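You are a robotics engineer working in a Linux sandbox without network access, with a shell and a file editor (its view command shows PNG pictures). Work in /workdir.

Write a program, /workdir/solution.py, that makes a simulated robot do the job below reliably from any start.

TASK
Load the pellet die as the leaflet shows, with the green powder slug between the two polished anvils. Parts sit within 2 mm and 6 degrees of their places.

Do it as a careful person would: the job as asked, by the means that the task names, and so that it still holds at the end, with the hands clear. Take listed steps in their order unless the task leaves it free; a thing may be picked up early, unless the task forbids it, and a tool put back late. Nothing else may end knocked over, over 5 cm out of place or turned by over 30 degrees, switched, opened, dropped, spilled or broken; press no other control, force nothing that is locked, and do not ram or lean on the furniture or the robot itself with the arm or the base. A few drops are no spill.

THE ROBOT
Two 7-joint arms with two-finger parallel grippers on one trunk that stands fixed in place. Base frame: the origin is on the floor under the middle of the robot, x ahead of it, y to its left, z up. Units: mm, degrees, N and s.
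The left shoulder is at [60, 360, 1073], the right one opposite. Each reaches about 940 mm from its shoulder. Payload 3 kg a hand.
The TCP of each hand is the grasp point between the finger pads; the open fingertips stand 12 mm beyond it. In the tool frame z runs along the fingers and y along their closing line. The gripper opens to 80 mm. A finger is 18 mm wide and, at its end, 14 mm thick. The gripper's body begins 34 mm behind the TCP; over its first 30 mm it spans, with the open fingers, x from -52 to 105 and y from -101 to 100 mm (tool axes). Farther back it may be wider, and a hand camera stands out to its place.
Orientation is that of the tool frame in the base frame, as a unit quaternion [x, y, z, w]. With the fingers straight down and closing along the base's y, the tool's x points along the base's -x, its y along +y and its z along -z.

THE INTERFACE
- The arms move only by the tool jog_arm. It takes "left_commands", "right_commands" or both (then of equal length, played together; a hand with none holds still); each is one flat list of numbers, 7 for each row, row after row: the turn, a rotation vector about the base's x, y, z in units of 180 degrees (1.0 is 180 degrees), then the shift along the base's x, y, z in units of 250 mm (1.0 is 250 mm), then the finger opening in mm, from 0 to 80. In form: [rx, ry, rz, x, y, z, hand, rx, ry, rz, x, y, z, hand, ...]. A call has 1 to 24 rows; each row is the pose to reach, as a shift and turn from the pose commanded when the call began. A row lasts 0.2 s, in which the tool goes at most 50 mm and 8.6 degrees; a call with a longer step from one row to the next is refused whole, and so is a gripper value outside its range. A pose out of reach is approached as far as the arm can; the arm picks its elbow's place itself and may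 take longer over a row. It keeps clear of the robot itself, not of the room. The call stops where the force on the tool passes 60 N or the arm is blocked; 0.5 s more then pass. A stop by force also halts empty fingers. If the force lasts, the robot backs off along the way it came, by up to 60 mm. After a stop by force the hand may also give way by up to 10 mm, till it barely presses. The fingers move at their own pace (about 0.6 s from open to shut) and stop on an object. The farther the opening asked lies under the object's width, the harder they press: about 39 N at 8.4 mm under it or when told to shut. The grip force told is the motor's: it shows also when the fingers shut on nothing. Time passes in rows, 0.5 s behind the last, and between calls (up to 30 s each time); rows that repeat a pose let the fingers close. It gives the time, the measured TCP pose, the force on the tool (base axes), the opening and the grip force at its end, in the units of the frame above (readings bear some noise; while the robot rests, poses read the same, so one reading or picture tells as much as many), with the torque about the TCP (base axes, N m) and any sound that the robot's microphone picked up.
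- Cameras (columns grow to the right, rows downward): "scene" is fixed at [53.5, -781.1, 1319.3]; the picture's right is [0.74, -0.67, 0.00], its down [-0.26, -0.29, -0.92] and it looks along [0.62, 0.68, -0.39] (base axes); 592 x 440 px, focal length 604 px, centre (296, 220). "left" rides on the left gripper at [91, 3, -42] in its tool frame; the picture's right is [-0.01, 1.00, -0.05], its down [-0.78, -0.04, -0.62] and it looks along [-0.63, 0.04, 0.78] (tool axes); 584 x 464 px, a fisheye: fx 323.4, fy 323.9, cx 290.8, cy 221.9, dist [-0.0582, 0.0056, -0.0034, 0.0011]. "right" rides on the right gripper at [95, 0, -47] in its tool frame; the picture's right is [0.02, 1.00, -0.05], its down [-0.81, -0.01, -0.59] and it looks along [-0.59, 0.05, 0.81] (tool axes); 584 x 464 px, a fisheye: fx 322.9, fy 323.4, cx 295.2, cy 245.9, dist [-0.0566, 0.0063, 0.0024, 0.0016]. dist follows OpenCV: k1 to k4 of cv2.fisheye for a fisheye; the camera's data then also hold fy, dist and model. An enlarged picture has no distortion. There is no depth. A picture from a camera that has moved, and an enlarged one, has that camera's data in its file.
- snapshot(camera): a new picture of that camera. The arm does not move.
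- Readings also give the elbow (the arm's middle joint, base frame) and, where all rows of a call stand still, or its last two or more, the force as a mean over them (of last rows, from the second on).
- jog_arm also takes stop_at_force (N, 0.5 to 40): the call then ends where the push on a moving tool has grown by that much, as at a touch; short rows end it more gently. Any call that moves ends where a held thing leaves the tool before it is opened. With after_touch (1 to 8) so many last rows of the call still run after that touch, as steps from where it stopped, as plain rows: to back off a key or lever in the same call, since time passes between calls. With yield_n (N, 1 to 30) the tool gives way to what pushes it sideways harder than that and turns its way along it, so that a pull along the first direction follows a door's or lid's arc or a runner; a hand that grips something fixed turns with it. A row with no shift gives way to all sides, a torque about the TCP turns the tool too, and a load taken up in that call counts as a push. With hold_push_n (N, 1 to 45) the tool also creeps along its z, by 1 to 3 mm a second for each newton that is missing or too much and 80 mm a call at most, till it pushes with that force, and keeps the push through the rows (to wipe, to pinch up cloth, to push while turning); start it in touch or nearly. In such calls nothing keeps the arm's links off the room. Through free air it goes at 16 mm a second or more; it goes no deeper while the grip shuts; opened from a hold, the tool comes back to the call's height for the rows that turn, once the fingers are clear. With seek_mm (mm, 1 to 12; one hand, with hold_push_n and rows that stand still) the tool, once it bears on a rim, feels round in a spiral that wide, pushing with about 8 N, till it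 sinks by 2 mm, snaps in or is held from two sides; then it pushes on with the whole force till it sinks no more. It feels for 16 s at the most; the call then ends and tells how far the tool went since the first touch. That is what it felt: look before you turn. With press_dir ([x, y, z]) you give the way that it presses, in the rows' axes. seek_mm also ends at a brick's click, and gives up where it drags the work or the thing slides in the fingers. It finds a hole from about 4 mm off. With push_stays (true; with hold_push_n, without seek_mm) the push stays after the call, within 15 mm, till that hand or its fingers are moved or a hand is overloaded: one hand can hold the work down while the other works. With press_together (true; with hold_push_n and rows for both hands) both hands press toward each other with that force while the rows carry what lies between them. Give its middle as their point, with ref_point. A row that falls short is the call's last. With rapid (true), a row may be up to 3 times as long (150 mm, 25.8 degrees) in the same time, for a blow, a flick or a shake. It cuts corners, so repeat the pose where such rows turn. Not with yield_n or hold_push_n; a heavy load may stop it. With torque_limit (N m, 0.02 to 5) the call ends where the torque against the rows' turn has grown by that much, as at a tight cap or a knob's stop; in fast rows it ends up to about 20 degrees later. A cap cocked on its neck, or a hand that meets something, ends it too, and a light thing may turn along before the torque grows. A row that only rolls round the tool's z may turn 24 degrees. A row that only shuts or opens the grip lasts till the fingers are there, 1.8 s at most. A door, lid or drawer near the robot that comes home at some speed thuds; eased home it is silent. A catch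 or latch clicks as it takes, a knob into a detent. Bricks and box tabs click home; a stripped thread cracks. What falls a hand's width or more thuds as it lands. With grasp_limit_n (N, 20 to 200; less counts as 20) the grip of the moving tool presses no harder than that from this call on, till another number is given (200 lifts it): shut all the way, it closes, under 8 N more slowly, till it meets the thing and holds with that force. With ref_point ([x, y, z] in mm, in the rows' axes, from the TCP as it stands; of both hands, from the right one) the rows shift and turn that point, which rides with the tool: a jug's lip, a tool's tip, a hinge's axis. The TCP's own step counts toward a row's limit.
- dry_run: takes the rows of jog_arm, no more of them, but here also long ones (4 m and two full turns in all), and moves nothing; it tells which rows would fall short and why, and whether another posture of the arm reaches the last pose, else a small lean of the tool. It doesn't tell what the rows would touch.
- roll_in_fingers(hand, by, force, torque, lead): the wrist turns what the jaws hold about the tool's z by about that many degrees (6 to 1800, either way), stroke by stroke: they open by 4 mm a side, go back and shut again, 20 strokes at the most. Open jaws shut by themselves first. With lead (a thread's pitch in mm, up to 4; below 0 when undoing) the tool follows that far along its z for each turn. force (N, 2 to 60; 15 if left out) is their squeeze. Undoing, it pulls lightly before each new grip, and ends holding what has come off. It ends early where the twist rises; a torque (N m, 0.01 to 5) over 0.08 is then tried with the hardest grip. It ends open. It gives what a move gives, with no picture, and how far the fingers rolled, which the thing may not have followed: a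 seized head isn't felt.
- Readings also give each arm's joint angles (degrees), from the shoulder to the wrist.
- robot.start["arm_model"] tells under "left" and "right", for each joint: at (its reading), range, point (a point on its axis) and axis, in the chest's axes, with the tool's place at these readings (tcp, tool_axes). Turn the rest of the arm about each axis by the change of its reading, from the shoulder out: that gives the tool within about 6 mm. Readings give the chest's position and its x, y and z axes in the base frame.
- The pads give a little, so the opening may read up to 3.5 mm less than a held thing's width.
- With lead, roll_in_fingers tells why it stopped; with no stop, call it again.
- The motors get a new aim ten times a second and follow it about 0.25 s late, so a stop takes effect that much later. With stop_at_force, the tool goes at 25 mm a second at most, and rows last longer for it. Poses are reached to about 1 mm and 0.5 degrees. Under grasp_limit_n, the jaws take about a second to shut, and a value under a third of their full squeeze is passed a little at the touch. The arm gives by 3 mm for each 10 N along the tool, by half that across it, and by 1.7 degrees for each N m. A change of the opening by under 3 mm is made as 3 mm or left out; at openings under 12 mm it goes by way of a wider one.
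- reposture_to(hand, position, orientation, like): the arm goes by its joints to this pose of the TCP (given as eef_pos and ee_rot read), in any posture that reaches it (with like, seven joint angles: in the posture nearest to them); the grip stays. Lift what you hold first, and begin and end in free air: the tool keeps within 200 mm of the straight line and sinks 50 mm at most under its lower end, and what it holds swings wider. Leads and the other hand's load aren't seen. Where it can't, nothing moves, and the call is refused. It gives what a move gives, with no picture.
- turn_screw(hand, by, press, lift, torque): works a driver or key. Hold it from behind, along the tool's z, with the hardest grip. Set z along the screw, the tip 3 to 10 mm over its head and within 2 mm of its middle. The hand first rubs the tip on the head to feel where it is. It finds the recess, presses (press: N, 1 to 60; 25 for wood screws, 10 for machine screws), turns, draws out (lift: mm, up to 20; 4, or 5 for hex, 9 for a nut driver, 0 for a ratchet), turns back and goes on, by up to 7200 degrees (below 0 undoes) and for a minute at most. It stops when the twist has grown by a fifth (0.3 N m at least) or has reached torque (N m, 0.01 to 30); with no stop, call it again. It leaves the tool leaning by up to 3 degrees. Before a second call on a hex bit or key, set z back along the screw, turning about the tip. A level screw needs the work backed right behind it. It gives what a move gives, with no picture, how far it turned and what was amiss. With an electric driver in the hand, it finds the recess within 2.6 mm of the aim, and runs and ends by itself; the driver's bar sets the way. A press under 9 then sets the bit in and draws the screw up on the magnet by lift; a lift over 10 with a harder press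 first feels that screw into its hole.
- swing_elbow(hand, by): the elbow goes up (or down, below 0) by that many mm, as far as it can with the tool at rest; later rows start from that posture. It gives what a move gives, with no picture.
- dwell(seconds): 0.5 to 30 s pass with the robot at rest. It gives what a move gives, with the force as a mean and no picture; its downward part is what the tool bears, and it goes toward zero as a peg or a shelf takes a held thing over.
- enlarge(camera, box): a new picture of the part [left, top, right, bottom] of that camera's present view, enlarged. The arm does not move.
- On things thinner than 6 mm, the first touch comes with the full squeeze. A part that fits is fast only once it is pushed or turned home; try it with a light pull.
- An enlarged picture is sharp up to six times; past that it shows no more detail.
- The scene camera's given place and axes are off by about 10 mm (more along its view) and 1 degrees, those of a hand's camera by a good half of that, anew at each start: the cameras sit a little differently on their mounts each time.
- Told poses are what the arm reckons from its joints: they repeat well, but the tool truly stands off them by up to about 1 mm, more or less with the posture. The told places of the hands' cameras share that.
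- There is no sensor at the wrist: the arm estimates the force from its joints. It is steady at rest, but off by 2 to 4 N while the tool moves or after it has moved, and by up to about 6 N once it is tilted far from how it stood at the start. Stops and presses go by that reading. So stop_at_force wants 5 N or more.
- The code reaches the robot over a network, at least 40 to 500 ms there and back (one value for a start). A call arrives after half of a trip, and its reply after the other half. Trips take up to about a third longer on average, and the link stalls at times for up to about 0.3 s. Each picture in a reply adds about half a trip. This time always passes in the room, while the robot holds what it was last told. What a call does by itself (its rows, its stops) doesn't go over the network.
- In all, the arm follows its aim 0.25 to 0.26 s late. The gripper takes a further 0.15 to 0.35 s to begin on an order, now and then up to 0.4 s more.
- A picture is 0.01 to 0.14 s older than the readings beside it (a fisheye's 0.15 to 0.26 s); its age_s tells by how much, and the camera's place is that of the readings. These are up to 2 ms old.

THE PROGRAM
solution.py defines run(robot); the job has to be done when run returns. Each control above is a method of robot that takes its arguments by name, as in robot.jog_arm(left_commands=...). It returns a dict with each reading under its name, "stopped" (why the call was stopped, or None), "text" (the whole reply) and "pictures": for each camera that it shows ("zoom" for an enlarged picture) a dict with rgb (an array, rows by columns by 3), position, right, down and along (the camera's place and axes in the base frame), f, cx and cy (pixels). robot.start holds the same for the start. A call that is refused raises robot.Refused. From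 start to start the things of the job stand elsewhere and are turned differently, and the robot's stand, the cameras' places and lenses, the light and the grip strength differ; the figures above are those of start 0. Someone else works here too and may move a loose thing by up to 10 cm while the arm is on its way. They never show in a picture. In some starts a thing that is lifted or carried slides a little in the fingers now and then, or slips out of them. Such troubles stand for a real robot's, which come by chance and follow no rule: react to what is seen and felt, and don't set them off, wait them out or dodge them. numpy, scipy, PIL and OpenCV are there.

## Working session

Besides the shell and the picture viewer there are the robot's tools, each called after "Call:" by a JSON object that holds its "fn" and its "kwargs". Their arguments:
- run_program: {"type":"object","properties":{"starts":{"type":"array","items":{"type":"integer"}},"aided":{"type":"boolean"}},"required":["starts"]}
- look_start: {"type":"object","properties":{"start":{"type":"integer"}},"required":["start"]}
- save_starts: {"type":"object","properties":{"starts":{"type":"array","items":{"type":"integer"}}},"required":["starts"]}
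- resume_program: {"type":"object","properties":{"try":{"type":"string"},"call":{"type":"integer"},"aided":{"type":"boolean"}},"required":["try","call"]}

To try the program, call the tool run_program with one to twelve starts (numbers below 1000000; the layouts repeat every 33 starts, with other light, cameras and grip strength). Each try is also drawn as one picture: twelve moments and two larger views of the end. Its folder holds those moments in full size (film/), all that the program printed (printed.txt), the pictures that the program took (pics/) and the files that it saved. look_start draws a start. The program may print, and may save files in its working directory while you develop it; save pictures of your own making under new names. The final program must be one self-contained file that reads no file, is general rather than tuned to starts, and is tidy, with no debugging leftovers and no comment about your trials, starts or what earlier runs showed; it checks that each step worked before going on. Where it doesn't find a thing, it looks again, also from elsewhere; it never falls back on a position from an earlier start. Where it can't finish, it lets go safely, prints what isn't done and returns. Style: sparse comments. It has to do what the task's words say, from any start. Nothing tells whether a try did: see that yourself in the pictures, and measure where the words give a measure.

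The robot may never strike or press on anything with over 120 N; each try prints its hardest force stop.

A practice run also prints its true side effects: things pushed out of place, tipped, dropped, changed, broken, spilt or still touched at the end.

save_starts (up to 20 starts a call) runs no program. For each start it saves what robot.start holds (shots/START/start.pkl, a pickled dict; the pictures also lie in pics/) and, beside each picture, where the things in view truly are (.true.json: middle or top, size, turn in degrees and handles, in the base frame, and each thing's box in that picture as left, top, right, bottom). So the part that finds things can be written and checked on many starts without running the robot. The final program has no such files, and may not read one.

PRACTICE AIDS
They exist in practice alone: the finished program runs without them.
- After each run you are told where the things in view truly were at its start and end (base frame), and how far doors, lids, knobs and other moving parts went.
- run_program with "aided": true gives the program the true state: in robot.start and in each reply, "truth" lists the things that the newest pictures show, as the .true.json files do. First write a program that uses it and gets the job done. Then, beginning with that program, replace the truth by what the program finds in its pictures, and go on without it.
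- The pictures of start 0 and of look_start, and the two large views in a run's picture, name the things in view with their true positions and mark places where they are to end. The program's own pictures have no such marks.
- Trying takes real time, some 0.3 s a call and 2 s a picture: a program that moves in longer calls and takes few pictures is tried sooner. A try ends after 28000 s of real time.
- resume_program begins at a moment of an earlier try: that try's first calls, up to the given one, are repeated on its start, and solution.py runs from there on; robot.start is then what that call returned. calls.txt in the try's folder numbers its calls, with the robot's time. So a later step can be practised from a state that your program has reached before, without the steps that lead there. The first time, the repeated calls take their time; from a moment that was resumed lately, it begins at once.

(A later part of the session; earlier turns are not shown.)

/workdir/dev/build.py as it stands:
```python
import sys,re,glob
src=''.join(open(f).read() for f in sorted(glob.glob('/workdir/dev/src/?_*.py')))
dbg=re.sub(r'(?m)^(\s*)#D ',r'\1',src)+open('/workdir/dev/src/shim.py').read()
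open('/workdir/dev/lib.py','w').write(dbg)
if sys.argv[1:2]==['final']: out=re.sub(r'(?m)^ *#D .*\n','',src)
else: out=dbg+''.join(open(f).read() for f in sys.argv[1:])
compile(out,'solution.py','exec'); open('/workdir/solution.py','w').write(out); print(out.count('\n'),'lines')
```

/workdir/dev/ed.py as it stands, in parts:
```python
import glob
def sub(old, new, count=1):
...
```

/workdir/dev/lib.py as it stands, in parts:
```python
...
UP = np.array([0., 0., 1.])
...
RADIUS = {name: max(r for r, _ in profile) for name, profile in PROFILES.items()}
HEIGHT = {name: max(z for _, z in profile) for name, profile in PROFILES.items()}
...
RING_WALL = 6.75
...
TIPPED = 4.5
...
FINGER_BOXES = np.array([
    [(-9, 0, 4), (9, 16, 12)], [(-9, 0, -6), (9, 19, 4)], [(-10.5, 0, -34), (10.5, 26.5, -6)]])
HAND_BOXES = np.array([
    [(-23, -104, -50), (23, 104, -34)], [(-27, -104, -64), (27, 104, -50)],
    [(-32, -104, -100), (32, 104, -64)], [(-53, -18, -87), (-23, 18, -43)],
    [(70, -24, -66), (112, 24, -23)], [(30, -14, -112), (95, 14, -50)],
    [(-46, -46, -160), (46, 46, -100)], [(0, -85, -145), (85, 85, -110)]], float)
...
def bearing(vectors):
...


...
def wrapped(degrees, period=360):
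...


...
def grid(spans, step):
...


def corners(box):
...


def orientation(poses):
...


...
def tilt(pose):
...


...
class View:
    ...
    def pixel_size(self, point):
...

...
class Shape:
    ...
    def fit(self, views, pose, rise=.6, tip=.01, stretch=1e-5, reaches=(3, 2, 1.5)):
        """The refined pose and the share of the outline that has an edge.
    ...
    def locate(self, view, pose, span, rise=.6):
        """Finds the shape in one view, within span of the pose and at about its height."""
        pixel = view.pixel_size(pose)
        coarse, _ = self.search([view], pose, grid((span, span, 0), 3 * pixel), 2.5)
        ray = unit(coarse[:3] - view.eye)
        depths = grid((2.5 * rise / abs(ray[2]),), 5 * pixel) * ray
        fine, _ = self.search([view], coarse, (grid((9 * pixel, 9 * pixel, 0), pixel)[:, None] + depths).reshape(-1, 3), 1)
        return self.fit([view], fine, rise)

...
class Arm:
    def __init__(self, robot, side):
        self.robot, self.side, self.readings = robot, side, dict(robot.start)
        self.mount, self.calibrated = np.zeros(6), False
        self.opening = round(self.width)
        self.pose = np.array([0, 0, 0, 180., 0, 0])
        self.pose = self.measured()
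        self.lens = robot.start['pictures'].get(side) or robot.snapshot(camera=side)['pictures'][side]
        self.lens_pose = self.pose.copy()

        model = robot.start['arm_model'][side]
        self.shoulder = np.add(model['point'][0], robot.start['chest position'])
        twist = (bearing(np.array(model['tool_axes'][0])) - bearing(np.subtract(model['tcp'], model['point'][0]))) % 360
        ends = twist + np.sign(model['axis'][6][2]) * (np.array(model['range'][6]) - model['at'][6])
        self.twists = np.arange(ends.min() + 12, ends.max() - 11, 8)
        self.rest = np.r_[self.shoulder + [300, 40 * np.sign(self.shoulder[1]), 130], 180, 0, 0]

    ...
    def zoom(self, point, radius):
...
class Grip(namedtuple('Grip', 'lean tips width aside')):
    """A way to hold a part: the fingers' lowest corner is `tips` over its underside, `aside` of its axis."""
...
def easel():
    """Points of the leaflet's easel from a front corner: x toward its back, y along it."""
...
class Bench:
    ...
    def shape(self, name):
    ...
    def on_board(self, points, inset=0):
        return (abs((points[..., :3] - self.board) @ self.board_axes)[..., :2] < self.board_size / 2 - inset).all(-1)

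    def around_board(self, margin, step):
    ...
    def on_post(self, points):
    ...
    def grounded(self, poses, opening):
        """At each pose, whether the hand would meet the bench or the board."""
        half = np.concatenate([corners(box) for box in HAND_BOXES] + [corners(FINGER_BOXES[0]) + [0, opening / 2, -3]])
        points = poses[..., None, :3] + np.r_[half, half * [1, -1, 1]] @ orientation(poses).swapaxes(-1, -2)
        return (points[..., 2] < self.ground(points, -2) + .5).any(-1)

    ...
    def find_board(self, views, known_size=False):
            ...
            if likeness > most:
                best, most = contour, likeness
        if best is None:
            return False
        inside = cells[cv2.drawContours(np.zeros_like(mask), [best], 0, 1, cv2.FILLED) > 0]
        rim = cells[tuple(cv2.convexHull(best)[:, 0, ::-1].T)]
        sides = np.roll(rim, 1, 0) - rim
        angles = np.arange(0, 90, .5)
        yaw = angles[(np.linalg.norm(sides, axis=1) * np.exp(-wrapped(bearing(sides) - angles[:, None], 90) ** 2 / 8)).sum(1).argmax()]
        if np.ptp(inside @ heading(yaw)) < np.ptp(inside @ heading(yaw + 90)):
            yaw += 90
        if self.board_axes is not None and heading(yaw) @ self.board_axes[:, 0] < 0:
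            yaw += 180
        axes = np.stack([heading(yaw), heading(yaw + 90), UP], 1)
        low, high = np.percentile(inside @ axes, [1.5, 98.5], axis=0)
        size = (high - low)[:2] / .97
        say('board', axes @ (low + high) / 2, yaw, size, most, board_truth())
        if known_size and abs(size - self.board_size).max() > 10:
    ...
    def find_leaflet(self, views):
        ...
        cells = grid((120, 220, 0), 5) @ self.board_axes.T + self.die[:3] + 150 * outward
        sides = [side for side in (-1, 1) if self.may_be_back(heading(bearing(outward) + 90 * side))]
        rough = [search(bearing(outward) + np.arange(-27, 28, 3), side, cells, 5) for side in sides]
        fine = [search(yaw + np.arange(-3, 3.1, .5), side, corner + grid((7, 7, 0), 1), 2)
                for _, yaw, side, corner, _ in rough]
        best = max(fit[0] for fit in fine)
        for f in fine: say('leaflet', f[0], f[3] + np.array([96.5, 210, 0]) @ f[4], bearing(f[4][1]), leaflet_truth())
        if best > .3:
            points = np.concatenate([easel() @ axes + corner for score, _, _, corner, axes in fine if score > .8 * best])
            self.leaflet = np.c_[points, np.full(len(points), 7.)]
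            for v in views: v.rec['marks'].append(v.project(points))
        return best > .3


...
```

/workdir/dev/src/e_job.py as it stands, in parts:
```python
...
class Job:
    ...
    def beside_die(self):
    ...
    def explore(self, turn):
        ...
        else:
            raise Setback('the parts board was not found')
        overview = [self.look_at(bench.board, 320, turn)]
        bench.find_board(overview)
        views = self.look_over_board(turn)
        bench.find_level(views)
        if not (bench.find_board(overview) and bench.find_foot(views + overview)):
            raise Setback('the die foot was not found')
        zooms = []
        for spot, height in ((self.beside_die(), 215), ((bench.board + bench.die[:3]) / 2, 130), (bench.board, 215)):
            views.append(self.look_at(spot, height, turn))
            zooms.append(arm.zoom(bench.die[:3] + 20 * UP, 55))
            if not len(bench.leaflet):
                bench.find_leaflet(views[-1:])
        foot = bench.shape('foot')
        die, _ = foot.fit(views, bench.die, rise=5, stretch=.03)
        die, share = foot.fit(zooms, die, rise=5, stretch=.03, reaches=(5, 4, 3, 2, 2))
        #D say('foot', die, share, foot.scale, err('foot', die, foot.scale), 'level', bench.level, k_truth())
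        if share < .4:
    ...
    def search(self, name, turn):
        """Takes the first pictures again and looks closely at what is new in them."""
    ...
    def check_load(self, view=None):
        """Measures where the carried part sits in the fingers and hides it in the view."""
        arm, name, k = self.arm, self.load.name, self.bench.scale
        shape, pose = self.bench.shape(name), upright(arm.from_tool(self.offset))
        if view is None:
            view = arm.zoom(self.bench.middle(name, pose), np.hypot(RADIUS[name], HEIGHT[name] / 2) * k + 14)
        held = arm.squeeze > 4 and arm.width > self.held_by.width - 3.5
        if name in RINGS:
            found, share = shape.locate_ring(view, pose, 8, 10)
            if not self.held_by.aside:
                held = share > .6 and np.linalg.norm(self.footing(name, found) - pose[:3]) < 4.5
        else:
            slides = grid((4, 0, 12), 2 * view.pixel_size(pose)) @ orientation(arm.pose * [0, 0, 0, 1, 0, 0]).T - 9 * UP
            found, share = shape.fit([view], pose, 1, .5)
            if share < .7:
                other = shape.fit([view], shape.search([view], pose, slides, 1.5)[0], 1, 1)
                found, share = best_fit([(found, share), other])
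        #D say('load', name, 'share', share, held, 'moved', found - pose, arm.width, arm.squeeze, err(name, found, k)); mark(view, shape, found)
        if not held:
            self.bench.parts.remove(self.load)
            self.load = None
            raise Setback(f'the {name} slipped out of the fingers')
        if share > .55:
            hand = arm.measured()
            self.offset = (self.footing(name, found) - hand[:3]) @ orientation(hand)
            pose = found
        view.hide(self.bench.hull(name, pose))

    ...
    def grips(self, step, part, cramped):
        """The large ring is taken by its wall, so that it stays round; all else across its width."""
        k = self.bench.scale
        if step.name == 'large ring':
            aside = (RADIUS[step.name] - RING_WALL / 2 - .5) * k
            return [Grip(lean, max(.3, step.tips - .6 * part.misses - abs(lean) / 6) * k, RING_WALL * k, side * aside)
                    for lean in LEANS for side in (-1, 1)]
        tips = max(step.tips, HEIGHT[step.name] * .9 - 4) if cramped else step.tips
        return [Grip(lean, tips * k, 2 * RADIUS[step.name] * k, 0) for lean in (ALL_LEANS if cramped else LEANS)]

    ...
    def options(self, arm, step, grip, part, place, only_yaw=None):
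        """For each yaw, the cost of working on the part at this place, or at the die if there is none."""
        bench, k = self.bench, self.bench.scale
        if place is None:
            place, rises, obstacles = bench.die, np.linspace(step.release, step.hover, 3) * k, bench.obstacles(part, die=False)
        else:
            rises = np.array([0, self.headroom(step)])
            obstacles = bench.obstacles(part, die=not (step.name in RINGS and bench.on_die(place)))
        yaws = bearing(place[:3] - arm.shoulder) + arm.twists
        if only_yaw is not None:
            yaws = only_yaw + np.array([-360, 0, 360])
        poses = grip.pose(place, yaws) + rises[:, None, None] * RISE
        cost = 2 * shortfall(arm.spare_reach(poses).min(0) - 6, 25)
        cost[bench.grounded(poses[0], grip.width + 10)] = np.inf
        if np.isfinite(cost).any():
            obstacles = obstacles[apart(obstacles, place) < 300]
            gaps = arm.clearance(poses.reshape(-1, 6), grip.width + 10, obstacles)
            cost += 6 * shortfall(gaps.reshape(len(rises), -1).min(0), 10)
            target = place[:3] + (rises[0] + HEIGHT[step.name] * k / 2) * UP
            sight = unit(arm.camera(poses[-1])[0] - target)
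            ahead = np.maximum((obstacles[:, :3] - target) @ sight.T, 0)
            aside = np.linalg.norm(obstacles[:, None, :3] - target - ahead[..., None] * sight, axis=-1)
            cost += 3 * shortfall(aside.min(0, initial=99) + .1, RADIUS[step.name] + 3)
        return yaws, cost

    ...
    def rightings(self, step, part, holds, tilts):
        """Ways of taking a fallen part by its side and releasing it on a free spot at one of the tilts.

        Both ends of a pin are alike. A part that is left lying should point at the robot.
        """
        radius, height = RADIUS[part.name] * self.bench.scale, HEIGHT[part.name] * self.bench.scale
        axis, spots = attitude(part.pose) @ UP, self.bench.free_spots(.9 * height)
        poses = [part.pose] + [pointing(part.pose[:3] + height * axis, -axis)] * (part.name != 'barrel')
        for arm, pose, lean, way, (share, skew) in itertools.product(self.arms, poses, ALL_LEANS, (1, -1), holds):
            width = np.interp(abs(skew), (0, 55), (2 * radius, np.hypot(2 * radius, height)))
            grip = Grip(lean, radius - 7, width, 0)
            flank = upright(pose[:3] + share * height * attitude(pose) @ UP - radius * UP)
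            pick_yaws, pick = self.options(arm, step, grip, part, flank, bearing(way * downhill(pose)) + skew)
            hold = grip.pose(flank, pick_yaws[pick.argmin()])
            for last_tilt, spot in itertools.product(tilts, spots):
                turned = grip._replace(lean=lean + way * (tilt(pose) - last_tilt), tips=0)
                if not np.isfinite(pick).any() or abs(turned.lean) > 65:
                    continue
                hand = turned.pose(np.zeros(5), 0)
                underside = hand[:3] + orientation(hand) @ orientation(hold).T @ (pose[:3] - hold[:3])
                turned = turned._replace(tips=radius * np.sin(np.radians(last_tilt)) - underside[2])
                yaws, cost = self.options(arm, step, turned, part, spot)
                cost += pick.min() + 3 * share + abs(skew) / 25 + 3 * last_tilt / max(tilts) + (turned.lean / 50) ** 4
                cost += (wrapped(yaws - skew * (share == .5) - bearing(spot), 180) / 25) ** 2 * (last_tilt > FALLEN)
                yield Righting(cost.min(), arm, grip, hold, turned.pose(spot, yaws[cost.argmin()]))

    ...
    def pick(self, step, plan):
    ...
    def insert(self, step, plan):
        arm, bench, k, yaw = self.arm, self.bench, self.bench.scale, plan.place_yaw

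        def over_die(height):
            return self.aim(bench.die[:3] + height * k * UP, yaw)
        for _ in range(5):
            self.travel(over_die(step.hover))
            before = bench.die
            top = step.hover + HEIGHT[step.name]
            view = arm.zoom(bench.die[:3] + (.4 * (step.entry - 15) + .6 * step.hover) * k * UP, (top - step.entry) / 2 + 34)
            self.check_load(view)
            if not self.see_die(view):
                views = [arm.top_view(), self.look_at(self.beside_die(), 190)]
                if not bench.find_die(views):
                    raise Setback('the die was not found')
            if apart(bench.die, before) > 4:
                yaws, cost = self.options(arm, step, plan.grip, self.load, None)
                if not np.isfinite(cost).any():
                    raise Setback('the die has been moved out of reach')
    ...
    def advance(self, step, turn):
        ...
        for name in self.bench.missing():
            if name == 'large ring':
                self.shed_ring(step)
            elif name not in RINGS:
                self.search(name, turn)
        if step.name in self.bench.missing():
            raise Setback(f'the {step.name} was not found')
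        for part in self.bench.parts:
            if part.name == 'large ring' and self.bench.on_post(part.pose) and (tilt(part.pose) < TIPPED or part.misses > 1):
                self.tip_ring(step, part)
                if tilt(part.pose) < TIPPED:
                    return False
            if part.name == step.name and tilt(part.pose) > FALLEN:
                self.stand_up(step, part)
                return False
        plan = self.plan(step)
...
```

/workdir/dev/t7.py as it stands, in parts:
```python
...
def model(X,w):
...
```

```bash
cd /workdir/dev && python3 - <<'E'
from ed import *
sub('''        fine, _ = self.search([view], coarse, (grid((9 * pixel, 9 * pixel, 0), pixel)[:, None] + depths).reshape(-1, 3), 1)
''','''        shifts = grid((9 * pixel, 9 * pixel, 0), pixel)[:, None] + depths
        fine, _ = self.search([view], coarse, shifts.reshape(-1, 3), 1)
''')
sub('''        twist = (bearing(np.array(model['tool_axes'][0])) - bearing(np.subtract(model['tcp'], model['point'][0]))) % 360
''','''        outward = bearing(np.subtract(model['tcp'], model['point'][0]))
        twist = (bearing(np.array(model['tool_axes'][0])) - outward) % 360
''')
sub('''        return (abs((points[..., :3] - self.board) @ self.board_axes)[..., :2] < self.board_size / 2 - inset).all(-1)
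''','''        local = (points[..., :3] - self.board) @ self.board_axes
        return (abs(local[..., :2]) < self.board_size / 2 - inset).all(-1)
''')
sub('''        half = np.concatenate([corners(box) for box in HAND_BOXES] + [corners(FINGER_BOXES[0]) + [0, opening / 2, -3]])
''','''        half = np.concatenate([*map(corners, HAND_BOXES), corners(FINGER_BOXES[0]) + [0, opening / 2, -3]])
''')
sub('''        yaw = angles[(np.linalg.norm(sides, axis=1) * np.exp(-wrapped(bearing(sides) - angles[:, None], 90) ** 2 / 8)).sum(1).argmax()]
''','''        agreement = np.exp(-wrapped(bearing(sides) - angles[:, None], 90) ** 2 / 8)
        yaw = angles[(agreement @ np.linalg.norm(sides, axis=1)).argmax()]
''')
sub('''            points = np.concatenate([easel() @ axes + corner for score, _, _, corner, axes in fine if score > .8 * best])
''','''            points = np.vstack([easel() @ axes + corner for score, *_, corner, axes in fine if score > .8 * best])
''')
sub('''        zooms = []
        for spot, height in ((self.beside_die(), 215), ((bench.board + bench.die[:3]) / 2, 130), (bench.board, 215)):
''','''        zooms, midway = [], (bench.board + bench.die[:3]) / 2
        for spot, height in ((self.beside_die(), 215), (midway, 130), (bench.board, 215)):
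''')
sub('''            slides = grid((4, 0, 12), 2 * view.pixel_size(pose)) @ orientation(arm.pose * [0, 0, 0, 1, 0, 0]).T - 9 * UP
            found, share = shape.fit([view], pose, 1, .5)
            if share < .7:
''','''            found, share = shape.fit([view], pose, 1, .5)
            if share < .7:
                pads = orientation(arm.pose * [0, 0, 0, 1, 0, 0])
                slides = grid((4, 0, 12), 2 * view.pixel_size(pose)) @ pads.T - 9 * UP
''')
sub('''            aside = (RADIUS[step.name] - RING_WALL / 2 - .5) * k
            return [Grip(lean, max(.3, step.tips - .6 * part.misses - abs(lean) / 6) * k, RING_WALL * k, side * aside)
''','''            tips, aside = step.tips - .6 * part.misses, (RADIUS[step.name] - RING_WALL / 2 - .5) * k
            return [Grip(lean, max(.3, tips - abs(lean) / 6) * k, RING_WALL * k, side * aside)
''')
sub('''            place, rises, obstacles = bench.die, np.linspace(step.release, step.hover, 3) * k, bench.obstacles(part, die=False)
''','''            place, rises = bench.die, np.linspace(step.release, step.hover, 3) * k
            obstacles = bench.obstacles(part, die=False)
''')
sub('''                cost += pick.min() + 3 * share + abs(skew) / 25 + 3 * last_tilt / max(tilts) + (turned.lean / 50) ** 4
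''','''                cost += pick.min() + 3 * share + abs(skew) / 25
                cost += 3 * last_tilt / max(tilts) + (turned.lean / 50) ** 4
''')
sub('''            top = step.hover + HEIGHT[step.name]
            view = arm.zoom(bench.die[:3] + (.4 * (step.entry - 15) + .6 * step.hover) * k * UP, (top - step.entry) / 2 + 34)
''','''            middle, top = .4 * (step.entry - 15) + .6 * step.hover, step.hover + HEIGHT[step.name]
            view = arm.zoom(bench.die[:3] + middle * k * UP, (top - step.entry) / 2 + 34)
''')
sub('''            if part.name == 'large ring' and self.bench.on_post(part.pose) and (tilt(part.pose) < TIPPED or part.misses > 1):
''','''            ungraspable = tilt(part.pose) < TIPPED or part.misses > 1
            if part.name == 'large ring' and self.bench.on_post(part.pose) and ungraspable:
''')
E
(for r in 068_start106 068_start112; do python3 replay.py $r | tail -2; done) & (for r in 068_start113 068_start120 068_start130; do python3 replay.py $r | tail -2; done); wait; cd ..; python3 dev/build.py
```

```text
The die is loaded.
068_start113 calls 310 worst 0 MB 308 cpu 19.9
The die is loaded.
068_start106 calls 343 worst 0 MB 306 cpu 23.2
The die is loaded.
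068_start120 calls 237 worst 0 MB 308 cpu 17.9
The die is loaded.
068_start112 calls 357 worst 0 MB 311 cpu 32.3
The die is loaded.
068_start130 calls 231 worst 0 MB 307 cpu 18.1
1719 lines
```

Call:
{"fn": "run_program", "kwargs": {"starts": [299,234,269,288,248,231,206,209], "aided": true}}

```text
start 299: the program ran to its end; ended at 443 s after 309 calls; force stops 0; side effects: none; picture: runs/069_start299/film.png
truly, at the start (base frame, mm): die foot middle [706.0, -221.0, 860.0], turned 143.0 degrees; large seal ring middle [710.0, 159.0, 864.0], turned -2.0 degrees; polished anvil middle [681.0, 35.0, 862.0], turned 156.0 degrees; die barrel middle [790.0, 159.0, 878.0], turned 3.0 degrees; green powder slug middle [678.0, -48.0, 860.0], turned -68.0 degrees; polished anvil middle [784.0, 26.0, 862.0], turned 152.0 degrees; long plunger middle [747.0, -56.0, 879.0], turned 133.0 degrees; small seal ring middle [698.0, 81.0, 864.0], turned 171.0 degrees; die leaflet middle [662.0, -489.0, 978.0], turned -95.0 degrees; die parts board middle [735.0, 46.0, 855.0], turned -99.0 degrees
truly, at the end (base frame, mm): die foot middle [709.0, -221.0, 860.0], turned 142.0 degrees; large seal ring middle [715.0, -215.0, 867.0], turned -42.0 degrees; polished anvil middle [714.0, -214.0, 878.0], turned 151.0 degrees; die barrel middle [715.0, -214.0, 893.0], turned -13.0 degrees; green powder slug middle [715.0, -214.0, 892.0], turned -74.0 degrees; polished anvil middle [715.0, -214.0, 905.0], turned 73.0 degrees; long plunger middle [715.0, -214.0, 937.0], turned 131.0 degrees; small seal ring middle [715.0, -214.0, 918.0], turned -174.0 degrees; die leaflet middle [662.0, -489.0, 978.0], turned -95.0 degrees
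truly, parts that move: balance tare button slides from 0 (shut) to 3 (open) mm: -0 at the start, -0 to -0 on the way, -0 at the end; balance power switch turns from -7 (shut) to 7 (open) degrees: -7 at the start, -7 to -7 on the way, -7 at the end; hot plate stirrer heat dial turns from 0 (shut) to 240 (open) degrees: 107.9 at the start, 107.9 to 107.9 on the way, 107.9 at the end; hot plate stirrer power switch turns from -7 (shut) to 7 (open) degrees: -7 at the start, -7 to -7 on the way, -7 at the end; balance pan slides from -1 (shut) to 6 (open) mm: -0 at the start, -0 to -0 on the way, -0 at the end; hot plate stirrer speed dial turns from 0 (shut) to 240 (open) degrees: 6 at the start, 6 to 6 on the way, 6 at the end; main bench first top drawer slides from 0 (shut) to 370 (open) mm: 0 at the start, 0 to 0 on the way, 0 at the end
The die is loaded.

start 234: the program ran to its end; ended at 450 s after 255 calls; force stops 0; side effects: none; picture: runs/069_start234/film.png
truly, at the start (base frame, mm): die foot middle [749.0, -226.0, 867.0], turned -104.0 degrees; large seal ring middle [724.0, 97.0, 870.0], turned -151.0 degrees; polished anvil middle [714.0, -28.0, 868.0], turned -149.0 degrees; die barrel middle [794.0, 76.0, 885.0], turned 122.0 degrees; green powder slug middle [793.0, -60.0, 866.0], turned -47.0 degrees; polished anvil middle [731.0, -122.0, 868.0], turned -105.0 degrees; long plunger middle [788.0, -118.0, 886.0], turned 112.0 degrees; small seal ring middle [720.0, 16.0, 870.0], turned 4.0 degrees; die parts board middle [761.0, -13.0, 860.0], turned -91.0 degrees; balance power switch middle [998.0, 123.0, 900.0], turned to -7.0 degrees (shut -7.0, open 7.0)
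truly, at the end (base frame, mm): die foot middle [753.0, -225.0, 867.0], turned -106.0 degrees; large seal ring middle [743.0, -222.0, 874.0], turned -161.0 degrees; polished anvil middle [743.0, -222.0, 916.0], turned -150.0 degrees; die barrel middle [743.0, -222.0, 902.0], turned 83.0 degrees; green powder slug middle [744.0, -222.0, 901.0], turned -51.0 degrees; polished anvil middle [743.0, -222.0, 886.0], turned -106.0 degrees; long plunger middle [743.0, -222.0, 951.0], turned 113.0 degrees; small seal ring middle [744.0, -222.0, 931.0], turned -6.0 degrees
truly, parts that move: balance power switch turns from -7 (shut) to 7 (open) degrees: -7 at the start, -7 to -7 on the way, -7 at the end; balance tare button slides from 0 (shut) to 3 (open) mm: -0 at the start, -0 to -0 on the way, -0 at the end; hot plate stirrer heat dial turns from 0 (shut) to 240 (open) degrees: 81.5 at the start, 81.5 to 81.5 on the way, 81.5 at the end; hot plate stirrer power switch turns from -7 (shut) to 7 (open) degrees: -7 at the start, -7 to -7 on the way, -7 at the end; hot plate stirrer speed dial turns from 0 (shut) to 240 (open) degrees: 222.1 at the start, 222.1 to 222.1 on the way, 222.1 at the end; main bench first top drawer slides from 0 (shut) to 370 (open) mm: 0 at the start, 0 to 0 on the way, 0 at the end; balance pan slides from -1 (shut) to 6 (open) mm: 0 at the start, 0 to 0 on the way, 0 at the end; main bench first upper drawer slides from 0 (shut) to 370 (open) mm: 0 at the start, 0 to 0 on the way, 0 at the end
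The die is loaded.

start 269: the program ran to its end; ended at 441 s after 275 calls; force stops 0; side effects: none; picture: runs/069_start269/film.png
truly, at the start (base frame, mm): die foot middle [741.0, -18.0, 873.0], turned 108.0 degrees; large seal ring middle [412.0, -106.0, 878.0], turned 95.0 degrees; polished anvil middle [527.0, 19.0, 875.0], turned -66.0 degrees; die barrel middle [378.0, -48.0, 891.0], turned -157.0 degrees; green powder slug middle [595.0, -28.0, 873.0], turned -123.0 degrees; polished anvil middle [535.0, -64.0, 875.0], turned 19.0 degrees; long plunger middle [604.0, 39.0, 892.0], turned 18.0 degrees; small seal ring middle [484.0, -74.0, 878.0], turned 94.0 degrees; hot plate stirrer heat dial middle [633.0, 193.0, 917.0], turned to 163.2 degrees (shut 0.0, open 240.0); hot plate stirrer power switch middle [685.0, 209.0, 909.0], turned to -7.0 degrees (shut -7.0, open 7.0); hot plate stirrer speed dial middle [739.0, 223.0, 917.0], turned to 34.4 degrees (shut 0.0, open 240.0); hot plate stirrer middle [655.0, 320.0, 1047.0], turned 15.0 degrees; balance tare button middle [503.0, 185.0, 905.0], slid to -0.0 (shut 0.0, open 3.0); glass rod middle [667.0, 124.0, 861.0], turned 7.0 degrees; chalk suspension tube middle [858.0, 197.0, 911.0], turned 9.0 degrees; die parts board middle [496.0, -28.0, 868.0], turned 24.0 degrees
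truly, at the end (base frame, mm): die foot middle [740.0, -22.0, 873.0], turned 108.0 degrees; large seal ring middle [749.0, -20.0, 880.0], turned 176.0 degrees; polished anvil middle [749.0, -19.0, 919.0], turned -118.0 degrees; die barrel middle [749.0, -19.0, 906.0], turned 18.0 degrees; green powder slug middle [749.0, -19.0, 905.0], turned -143.0 degrees; long plunger middle [749.0, -19.0, 951.0], turned -16.0 degrees; small seal ring middle [749.0, -19.0, 932.0], turned 100.0 degrees; balance pan middle [397.0, 290.0, 938.0], slid to -0.0 (shut -1.0, open 6.0); balance middle [410.0, 253.0, 892.0], turned 19.0 degrees; balance tare button middle [503.0, 185.0, 905.0], slid to -0.0 (shut 0.0, open 3.0); balance power switch middle [379.0, 139.0, 905.0], turned to -7.0 degrees (shut -7.0, open 7.0); hot plate stirrer middle [655.0, 320.0, 1047.0], turned 15.0 degrees; hot plate stirrer heat dial middle [633.0, 193.0, 917.0], turned to 163.2 degrees (shut 0.0, open 240.0)
truly, parts that move: hot plate stirrer heat dial turns from 0 (shut) to 240 (open) degrees: 163.2 at the start, 163.2 to 163.2 on the way, 163.2 at the end; hot plate stirrer power switch turns from -7 (shut) to 7 (open) degrees: -7 at the start, -7 to -7 on the way, -7 at the end; hot plate stirrer speed dial turns from 0 (shut) to 240 (open) degrees: 34.4 at the start, 34.4 to 34.4 on the way, 34.4 at the end; balance tare button slides from 0 (shut) to 3 (open) mm: -0 at the start, -0 to -0 on the way, -0 at the end; balance pan slides from -1 (shut) to 6 (open) mm: -0 at the start, -0 to -0 on the way, -0 at the end; balance power switch turns from -7 (shut) to 7 (open) degrees: -7 at the start, -7 to -7 on the way, -7 at the end; main bench first top drawer slides from 0 (shut) to 370 (open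) mm: 61.5 at the start, 61.5 to 61.5 on the way, 61.5 at the end
The die is loaded.

start 288: the program ran to its end; ended at 447 s after 314 calls; force stops 0; side effects: none; picture: runs/069_start288/film.png
truly, at the start (base frame, mm): die foot middle [695.0, -267.0, 870.0], turned 129.0 degrees; large seal ring middle [740.0, 98.0, 876.0], turned -24.0 degrees; polished anvil middle [781.0, -85.0, 873.0], turned 150.0 degrees; die barrel middle [819.0, 72.0, 890.0], turned 1.0 degrees; green powder slug middle [723.0, -73.0, 871.0], turned -117.0 degrees; polished anvil middle [699.0, -126.0, 873.0], turned 167.0 degrees; long plunger middle [799.0, -117.0, 891.0], turned 162.0 degrees; small seal ring middle [729.0, 13.0, 876.0], turned 159.0 degrees; die parts board middle [766.0, -24.0, 865.0], turned -97.0 degrees; die leaflet middle [732.0, -556.0, 986.0], turned -94.0 degrees
truly, at the end (base frame, mm): die foot middle [695.0, -267.0, 870.0], turned 129.0 degrees; large seal ring middle [702.0, -261.0, 878.0], turned 48.0 degrees; polished anvil middle [702.0, -260.0, 920.0], turned 147.0 degrees; die barrel middle [702.0, -261.0, 906.0], turned -28.0 degrees; green powder slug middle [702.0, -261.0, 905.0], turned -115.0 degrees; polished anvil middle [702.0, -261.0, 890.0], turned 163.0 degrees; long plunger middle [702.0, -261.0, 955.0], turned 157.0 degrees; small seal ring middle [702.0, -262.0, 934.0], turned 166.0 degrees
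truly, parts that move: balance tare button slides from 0 (shut) to 3 (open) mm: -0 at the start, -0 to -0 on the way, -0 at the end; balance power switch turns from -7 (shut) to 7 (open) degrees: -7 at the start, -7 to -7 on the way, -7 at the end; hot plate stirrer heat dial turns from 0 (shut) to 240 (open) degrees: 131.3 at the start, 131.3 to 131.3 on the way, 131.3 at the end; balance pan slides from -1 (shut) to 6 (open) mm: 0.1 at the start, 0.1 to 0.1 on the way, 0.1 at the end; hot plate stirrer power switch turns from -7 (shut) to 7 (open) degrees: -7 at the start, -7 to -7 on the way, -7 at the end; hot plate stirrer speed dial turns from 0 (shut) to 240 (open) degrees: 93.1 at the start, 93.1 to 93.1 on the way, 93.1 at the end; main bench first top drawer slides from 0 (shut) to 370 (open) mm: 73.7 at the start, 73.7 to 73.7 on the way, 73.7 at the end
Trying again: the large ring slipped out of the fingers.
Trying again: the large ring lies otherwise than it seemed.
The die is loaded.

start 248: the program ran to its end; ended at 972 s after 725 calls; force stops 0; side effects: none; picture: runs/069_start248/film.png
truly, at the start (base frame, mm): die foot middle [686.0, -102.0, 859.0], turned -163.0 degrees; large seal ring middle [641.0, 268.0, 864.0], turned 173.0 degrees; polished anvil middle [641.0, 142.0, 862.0], turned 119.0 degrees; die barrel middle [724.0, 246.0, 878.0], turned 11.0 degrees; green powder slug middle [635.0, 46.0, 860.0], turned 114.0 degrees; polished anvil middle [700.0, 122.0, 862.0], turned -120.0 degrees; long plunger middle [713.0, 68.0, 879.0], turned 157.0 degrees; small seal ring middle [642.0, 188.0, 864.0], turned 13.0 degrees; die parts board middle [682.0, 159.0, 855.0], turned -88.0 degrees; die leaflet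 middle [753.0, -378.0, 976.0], turned -84.0 degrees
truly, at the end (base frame, mm): die foot middle [686.0, -102.0, 859.0], turned -163.0 degrees; large seal ring middle [684.0, -94.0, 866.0], turned -171.0 degrees; die barrel middle [683.0, -93.0, 893.0], turned 9.0 degrees; long plunger middle [683.0, -93.0, 939.0], turned 153.0 degrees; small seal ring middle [683.0, -93.0, 920.0], turned 7.0 degrees
truly, parts that move: balance tare button slides from 0 (shut) to 3 (open) mm: -0 at the start, -0 to -0 on the way, -0 at the end; balance power switch turns from -7 (shut) to 7 (open) degrees: -7 at the start, -7 to -7 on the way, -7 at the end; hot plate stirrer heat dial turns from 0 (shut) to 240 (open) degrees: 63.4 at the start, 63.4 to 63.4 on the way, 63.4 at the end; hot plate stirrer power switch turns from -7 (shut) to 7 (open) degrees: -7 at the start, -7 to -7 on the way, -7 at the end; balance pan slides from -1 (shut) to 6 (open) mm: 0.1 at the start, 0.1 to 0.1 on the way, 0.1 at the end; hot plate stirrer speed dial turns from 0 (shut) to 240 (open) degrees: 92.3 at the start, 92.3 to 92.3 on the way, 92.3 at the end; main bench first top drawer slides from 0 (shut) to 370 (open) mm: 0 at the start, 0 to 0 on the way, 0 at the end
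Trying again: the anvil slipped out of the fingers.
Trying again: the anvil is not where it was seen.
Trying again: the anvil was not found.
Trying again: the anvil was not found.
Trying again: the anvil was not found.
Trying again: the anvil was not found.
The die is loaded.

start 231: the program ran to its end; ended at 664 s after 403 calls; force stops 0; side effects: none; picture: runs/069_start231/film.png
truly, at the start (base frame, mm): die foot middle [674.0, -72.0, 864.0], turned -161.0 degrees; large seal ring middle [661.0, 263.0, 869.0], turned -4.0 degrees; polished anvil middle [629.0, 105.0, 866.0], turned -113.0 degrees; die barrel middle [762.0, 256.0, 881.0], turned 99.0 degrees; green powder slug middle [667.0, 59.0, 864.0], turned -169.0 degrees; polished anvil middle [728.0, 99.0, 866.0], turned -60.0 degrees; long plunger middle [716.0, 31.0, 882.0], turned -51.0 degrees; small seal ring middle [658.0, 180.0, 869.0], turned -7.0 degrees; die leaflet middle [686.0, -392.0, 982.0], turned -90.0 degrees; die parts board middle [700.0, 147.0, 860.0], turned -92.0 degrees; chalk suspension tube middle [876.0, -305.0, 902.0], turned -90.0 degrees; chalk suspension tube middle [875.0, -228.0, 902.0], turned -90.0 degrees; balance power switch middle [907.0, 251.0, 895.0], turned to -7.0 degrees (shut -7.0, open 7.0); balance tare button middle [909.0, 122.0, 896.0], slid to -0.0 (shut 0.0, open 3.0); settled oxide tube middle [876.0, -383.0, 902.0], turned -90.0 degrees; yellow tube rack middle [876.0, -325.0, 873.0], turned -90.0 degrees
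truly, at the end (base frame, mm): die foot middle [675.0, -73.0, 864.0], turned -161.0 degrees; large seal ring middle [672.0, -65.0, 870.0], turned -7.0 degrees; die barrel middle [672.0, -65.0, 896.0], turned 95.0 degrees; long plunger middle [672.0, -65.0, 939.0], turned -53.0 degrees; small seal ring middle [672.0, -65.0, 921.0], turned 1.0 degrees; die leaflet middle [686.0, -392.0, 982.0], turned -90.0 degrees
truly, parts that move: balance power switch turns from -7 (shut) to 7 (open) degrees: -7 at the start, -7 to -7 on the way, -7 at the end; balance tare button slides from 0 (shut) to 3 (open) mm: -0 at the start, -0 to -0 on the way, -0 at the end; hot plate stirrer heat dial turns from 0 (shut) to 240 (open) degrees: 200.2 at the start, 200.2 to 200.2 on the way, 200.2 at the end; hot plate stirrer power switch turns from -7 (shut) to 7 (open) degrees: -7 at the start, -7 to -7 on the way, -7 at the end; hot plate stirrer speed dial turns from 0 (shut) to 240 (open) degrees: 101.3 at the start, 101.3 to 101.3 on the way, 101.3 at the end; balance pan slides from -1 (shut) to 6 (open) mm: -0 at the start, -0 to -0 on the way, -0 at the end; main bench first top drawer slides from 0 (shut) to 370 (open) mm: 0 at the start, 0 to 0 on the way, 0 at the end
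The die is loaded.

start 206: the program ran to its end; ended at 334 s after 251 calls; force stops 0; side effects: none; picture: runs/069_start206/film.png
truly, at the start (base frame, mm): die foot middle [743.0, -14.0, 875.0], turned -11.0 degrees; large seal ring middle [701.0, 340.0, 877.0], turned 1.0 degrees; polished anvil middle [714.0, 177.0, 876.0], turned 116.0 degrees; die barrel middle [800.0, 343.0, 893.0], turned -125.0 degrees; green powder slug middle [708.0, 131.0, 874.0], turned 29.0 degrees; polished anvil middle [767.0, 194.0, 876.0], turned -21.0 degrees; long plunger middle [769.0, 127.0, 894.0], turned 92.0 degrees; small seal ring middle [701.0, 261.0, 877.0], turned -165.0 degrees; die leaflet middle [773.0, -303.0, 990.0], turned -85.0 degrees; die parts board middle [745.0, 230.0, 868.0], turned -89.0 degrees; chalk suspension tube middle [948.0, -215.0, 908.0], turned -88.0 degrees; chalk suspension tube middle [946.0, -142.0, 908.0], turned -88.0 degrees; settled oxide tube middle [950.0, -289.0, 908.0], turned -88.0 degrees
truly, at the end (base frame, mm): die foot middle [743.0, -14.0, 875.0], turned -11.0 degrees; large seal ring middle [741.0, -23.0, 882.0], turned -16.0 degrees; die barrel middle [742.0, -24.0, 911.0], turned -136.0 degrees; long plunger middle [742.0, -24.0, 960.0], turned 90.0 degrees; small seal ring middle [742.0, -23.0, 939.0], turned -163.0 degrees
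truly, parts that move: balance tare button slides from 0 (shut) to 3 (open) mm: -0 at the start, -0 to -0 on the way, -0 at the end; balance power switch turns from -7 (shut) to 7 (open) degrees: -7 at the start, -7 to -7 on the way, -7 at the end; hot plate stirrer heat dial turns from 0 (shut) to 240 (open) degrees: 158.3 at the start, 158.3 to 158.3 on the way, 158.3 at the end; hot plate stirrer power switch turns from -7 (shut) to 7 (open) degrees: -7 at the start, -7 to -7 on the way, -7 at the end; hot plate stirrer speed dial turns from 0 (shut) to 240 (open) degrees: 127 at the start, 127 to 127 on the way, 127 at the end; balance pan slides from -1 (shut) to 6 (open) mm: -0 at the start, -0 to -0 on the way, -0 at the end; main bench first top drawer slides from 0 (shut) to 370 (open) mm: 0 at the start, 0 to 0 on the way, 0 at the end
The die is loaded.

start 209: the program ran to its end; ended at 395 s after 259 calls; force stops 0; side effects: none; picture: runs/069_start209/film.png
truly, at the start (base frame, mm): die foot middle [711.0, -13.0, 873.0], turned 138.0 degrees; large seal ring middle [744.0, 340.0, 879.0], turned -179.0 degrees; polished anvil middle [740.0, 184.0, 876.0], turned -95.0 degrees; die barrel middle [812.0, 318.0, 891.0], turned -21.0 degrees; green powder slug middle [711.0, 132.0, 874.0], turned -117.0 degrees; polished anvil middle [794.0, 180.0, 876.0], turned 112.0 degrees; long plunger middle [805.0, 140.0, 892.0], turned 127.0 degrees; small seal ring middle [740.0, 263.0, 879.0], turned 177.0 degrees; die leaflet middle [818.0, -280.0, 991.0], turned -86.0 degrees; die parts board middle [779.0, 232.0, 870.0], turned -93.0 degrees; hot plate stirrer speed dial middle [981.0, -48.0, 917.0], turned to 21.8 degrees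 (shut 0.0, open 240.0)
truly, at the end (base frame, mm): die foot middle [713.0, -12.0, 873.0], turned 141.0 degrees; large seal ring middle [718.0, -6.0, 879.0], turned -180.0 degrees; die barrel middle [719.0, -5.0, 904.0], turned -4.0 degrees; long plunger middle [719.0, -5.0, 946.0], turned 130.0 degrees; small seal ring middle [719.0, -5.0, 928.0], turned -180.0 degrees
truly, parts that move: hot plate stirrer speed dial turns from 0 (shut) to 240 (open) degrees: 21.8 at the start, 21.8 to 21.8 on the way, 21.8 at the end; balance tare button slides from 0 (shut) to 3 (open) mm: -0 at the start, -0 to -0 on the way, -0 at the end; balance power switch turns from -7 (shut) to 7 (open) degrees: -7 at the start, -7 to -7 on the way, -7 at the end; hot plate stirrer heat dial turns from 0 (shut) to 240 (open) degrees: 134.5 at the start, 134.5 to 134.5 on the way, 134.5 at the end; hot plate stirrer power switch turns from -7 (shut) to 7 (open) degrees: -7 at the start, -7 to -7 on the way, -7 at the end; balance pan slides from -1 (shut) to 6 (open) mm: 0 at the start, 0 to 0 on the way, 0 at the end; main bench first top drawer slides from 0 (shut) to 370 (open) mm: 0 at the start, 0 to 0 on the way, 0 at the end
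Trying again: the large ring slipped out of the fingers.
Trying again: the barrel slipped out of the fingers.
The die is loaded.
```

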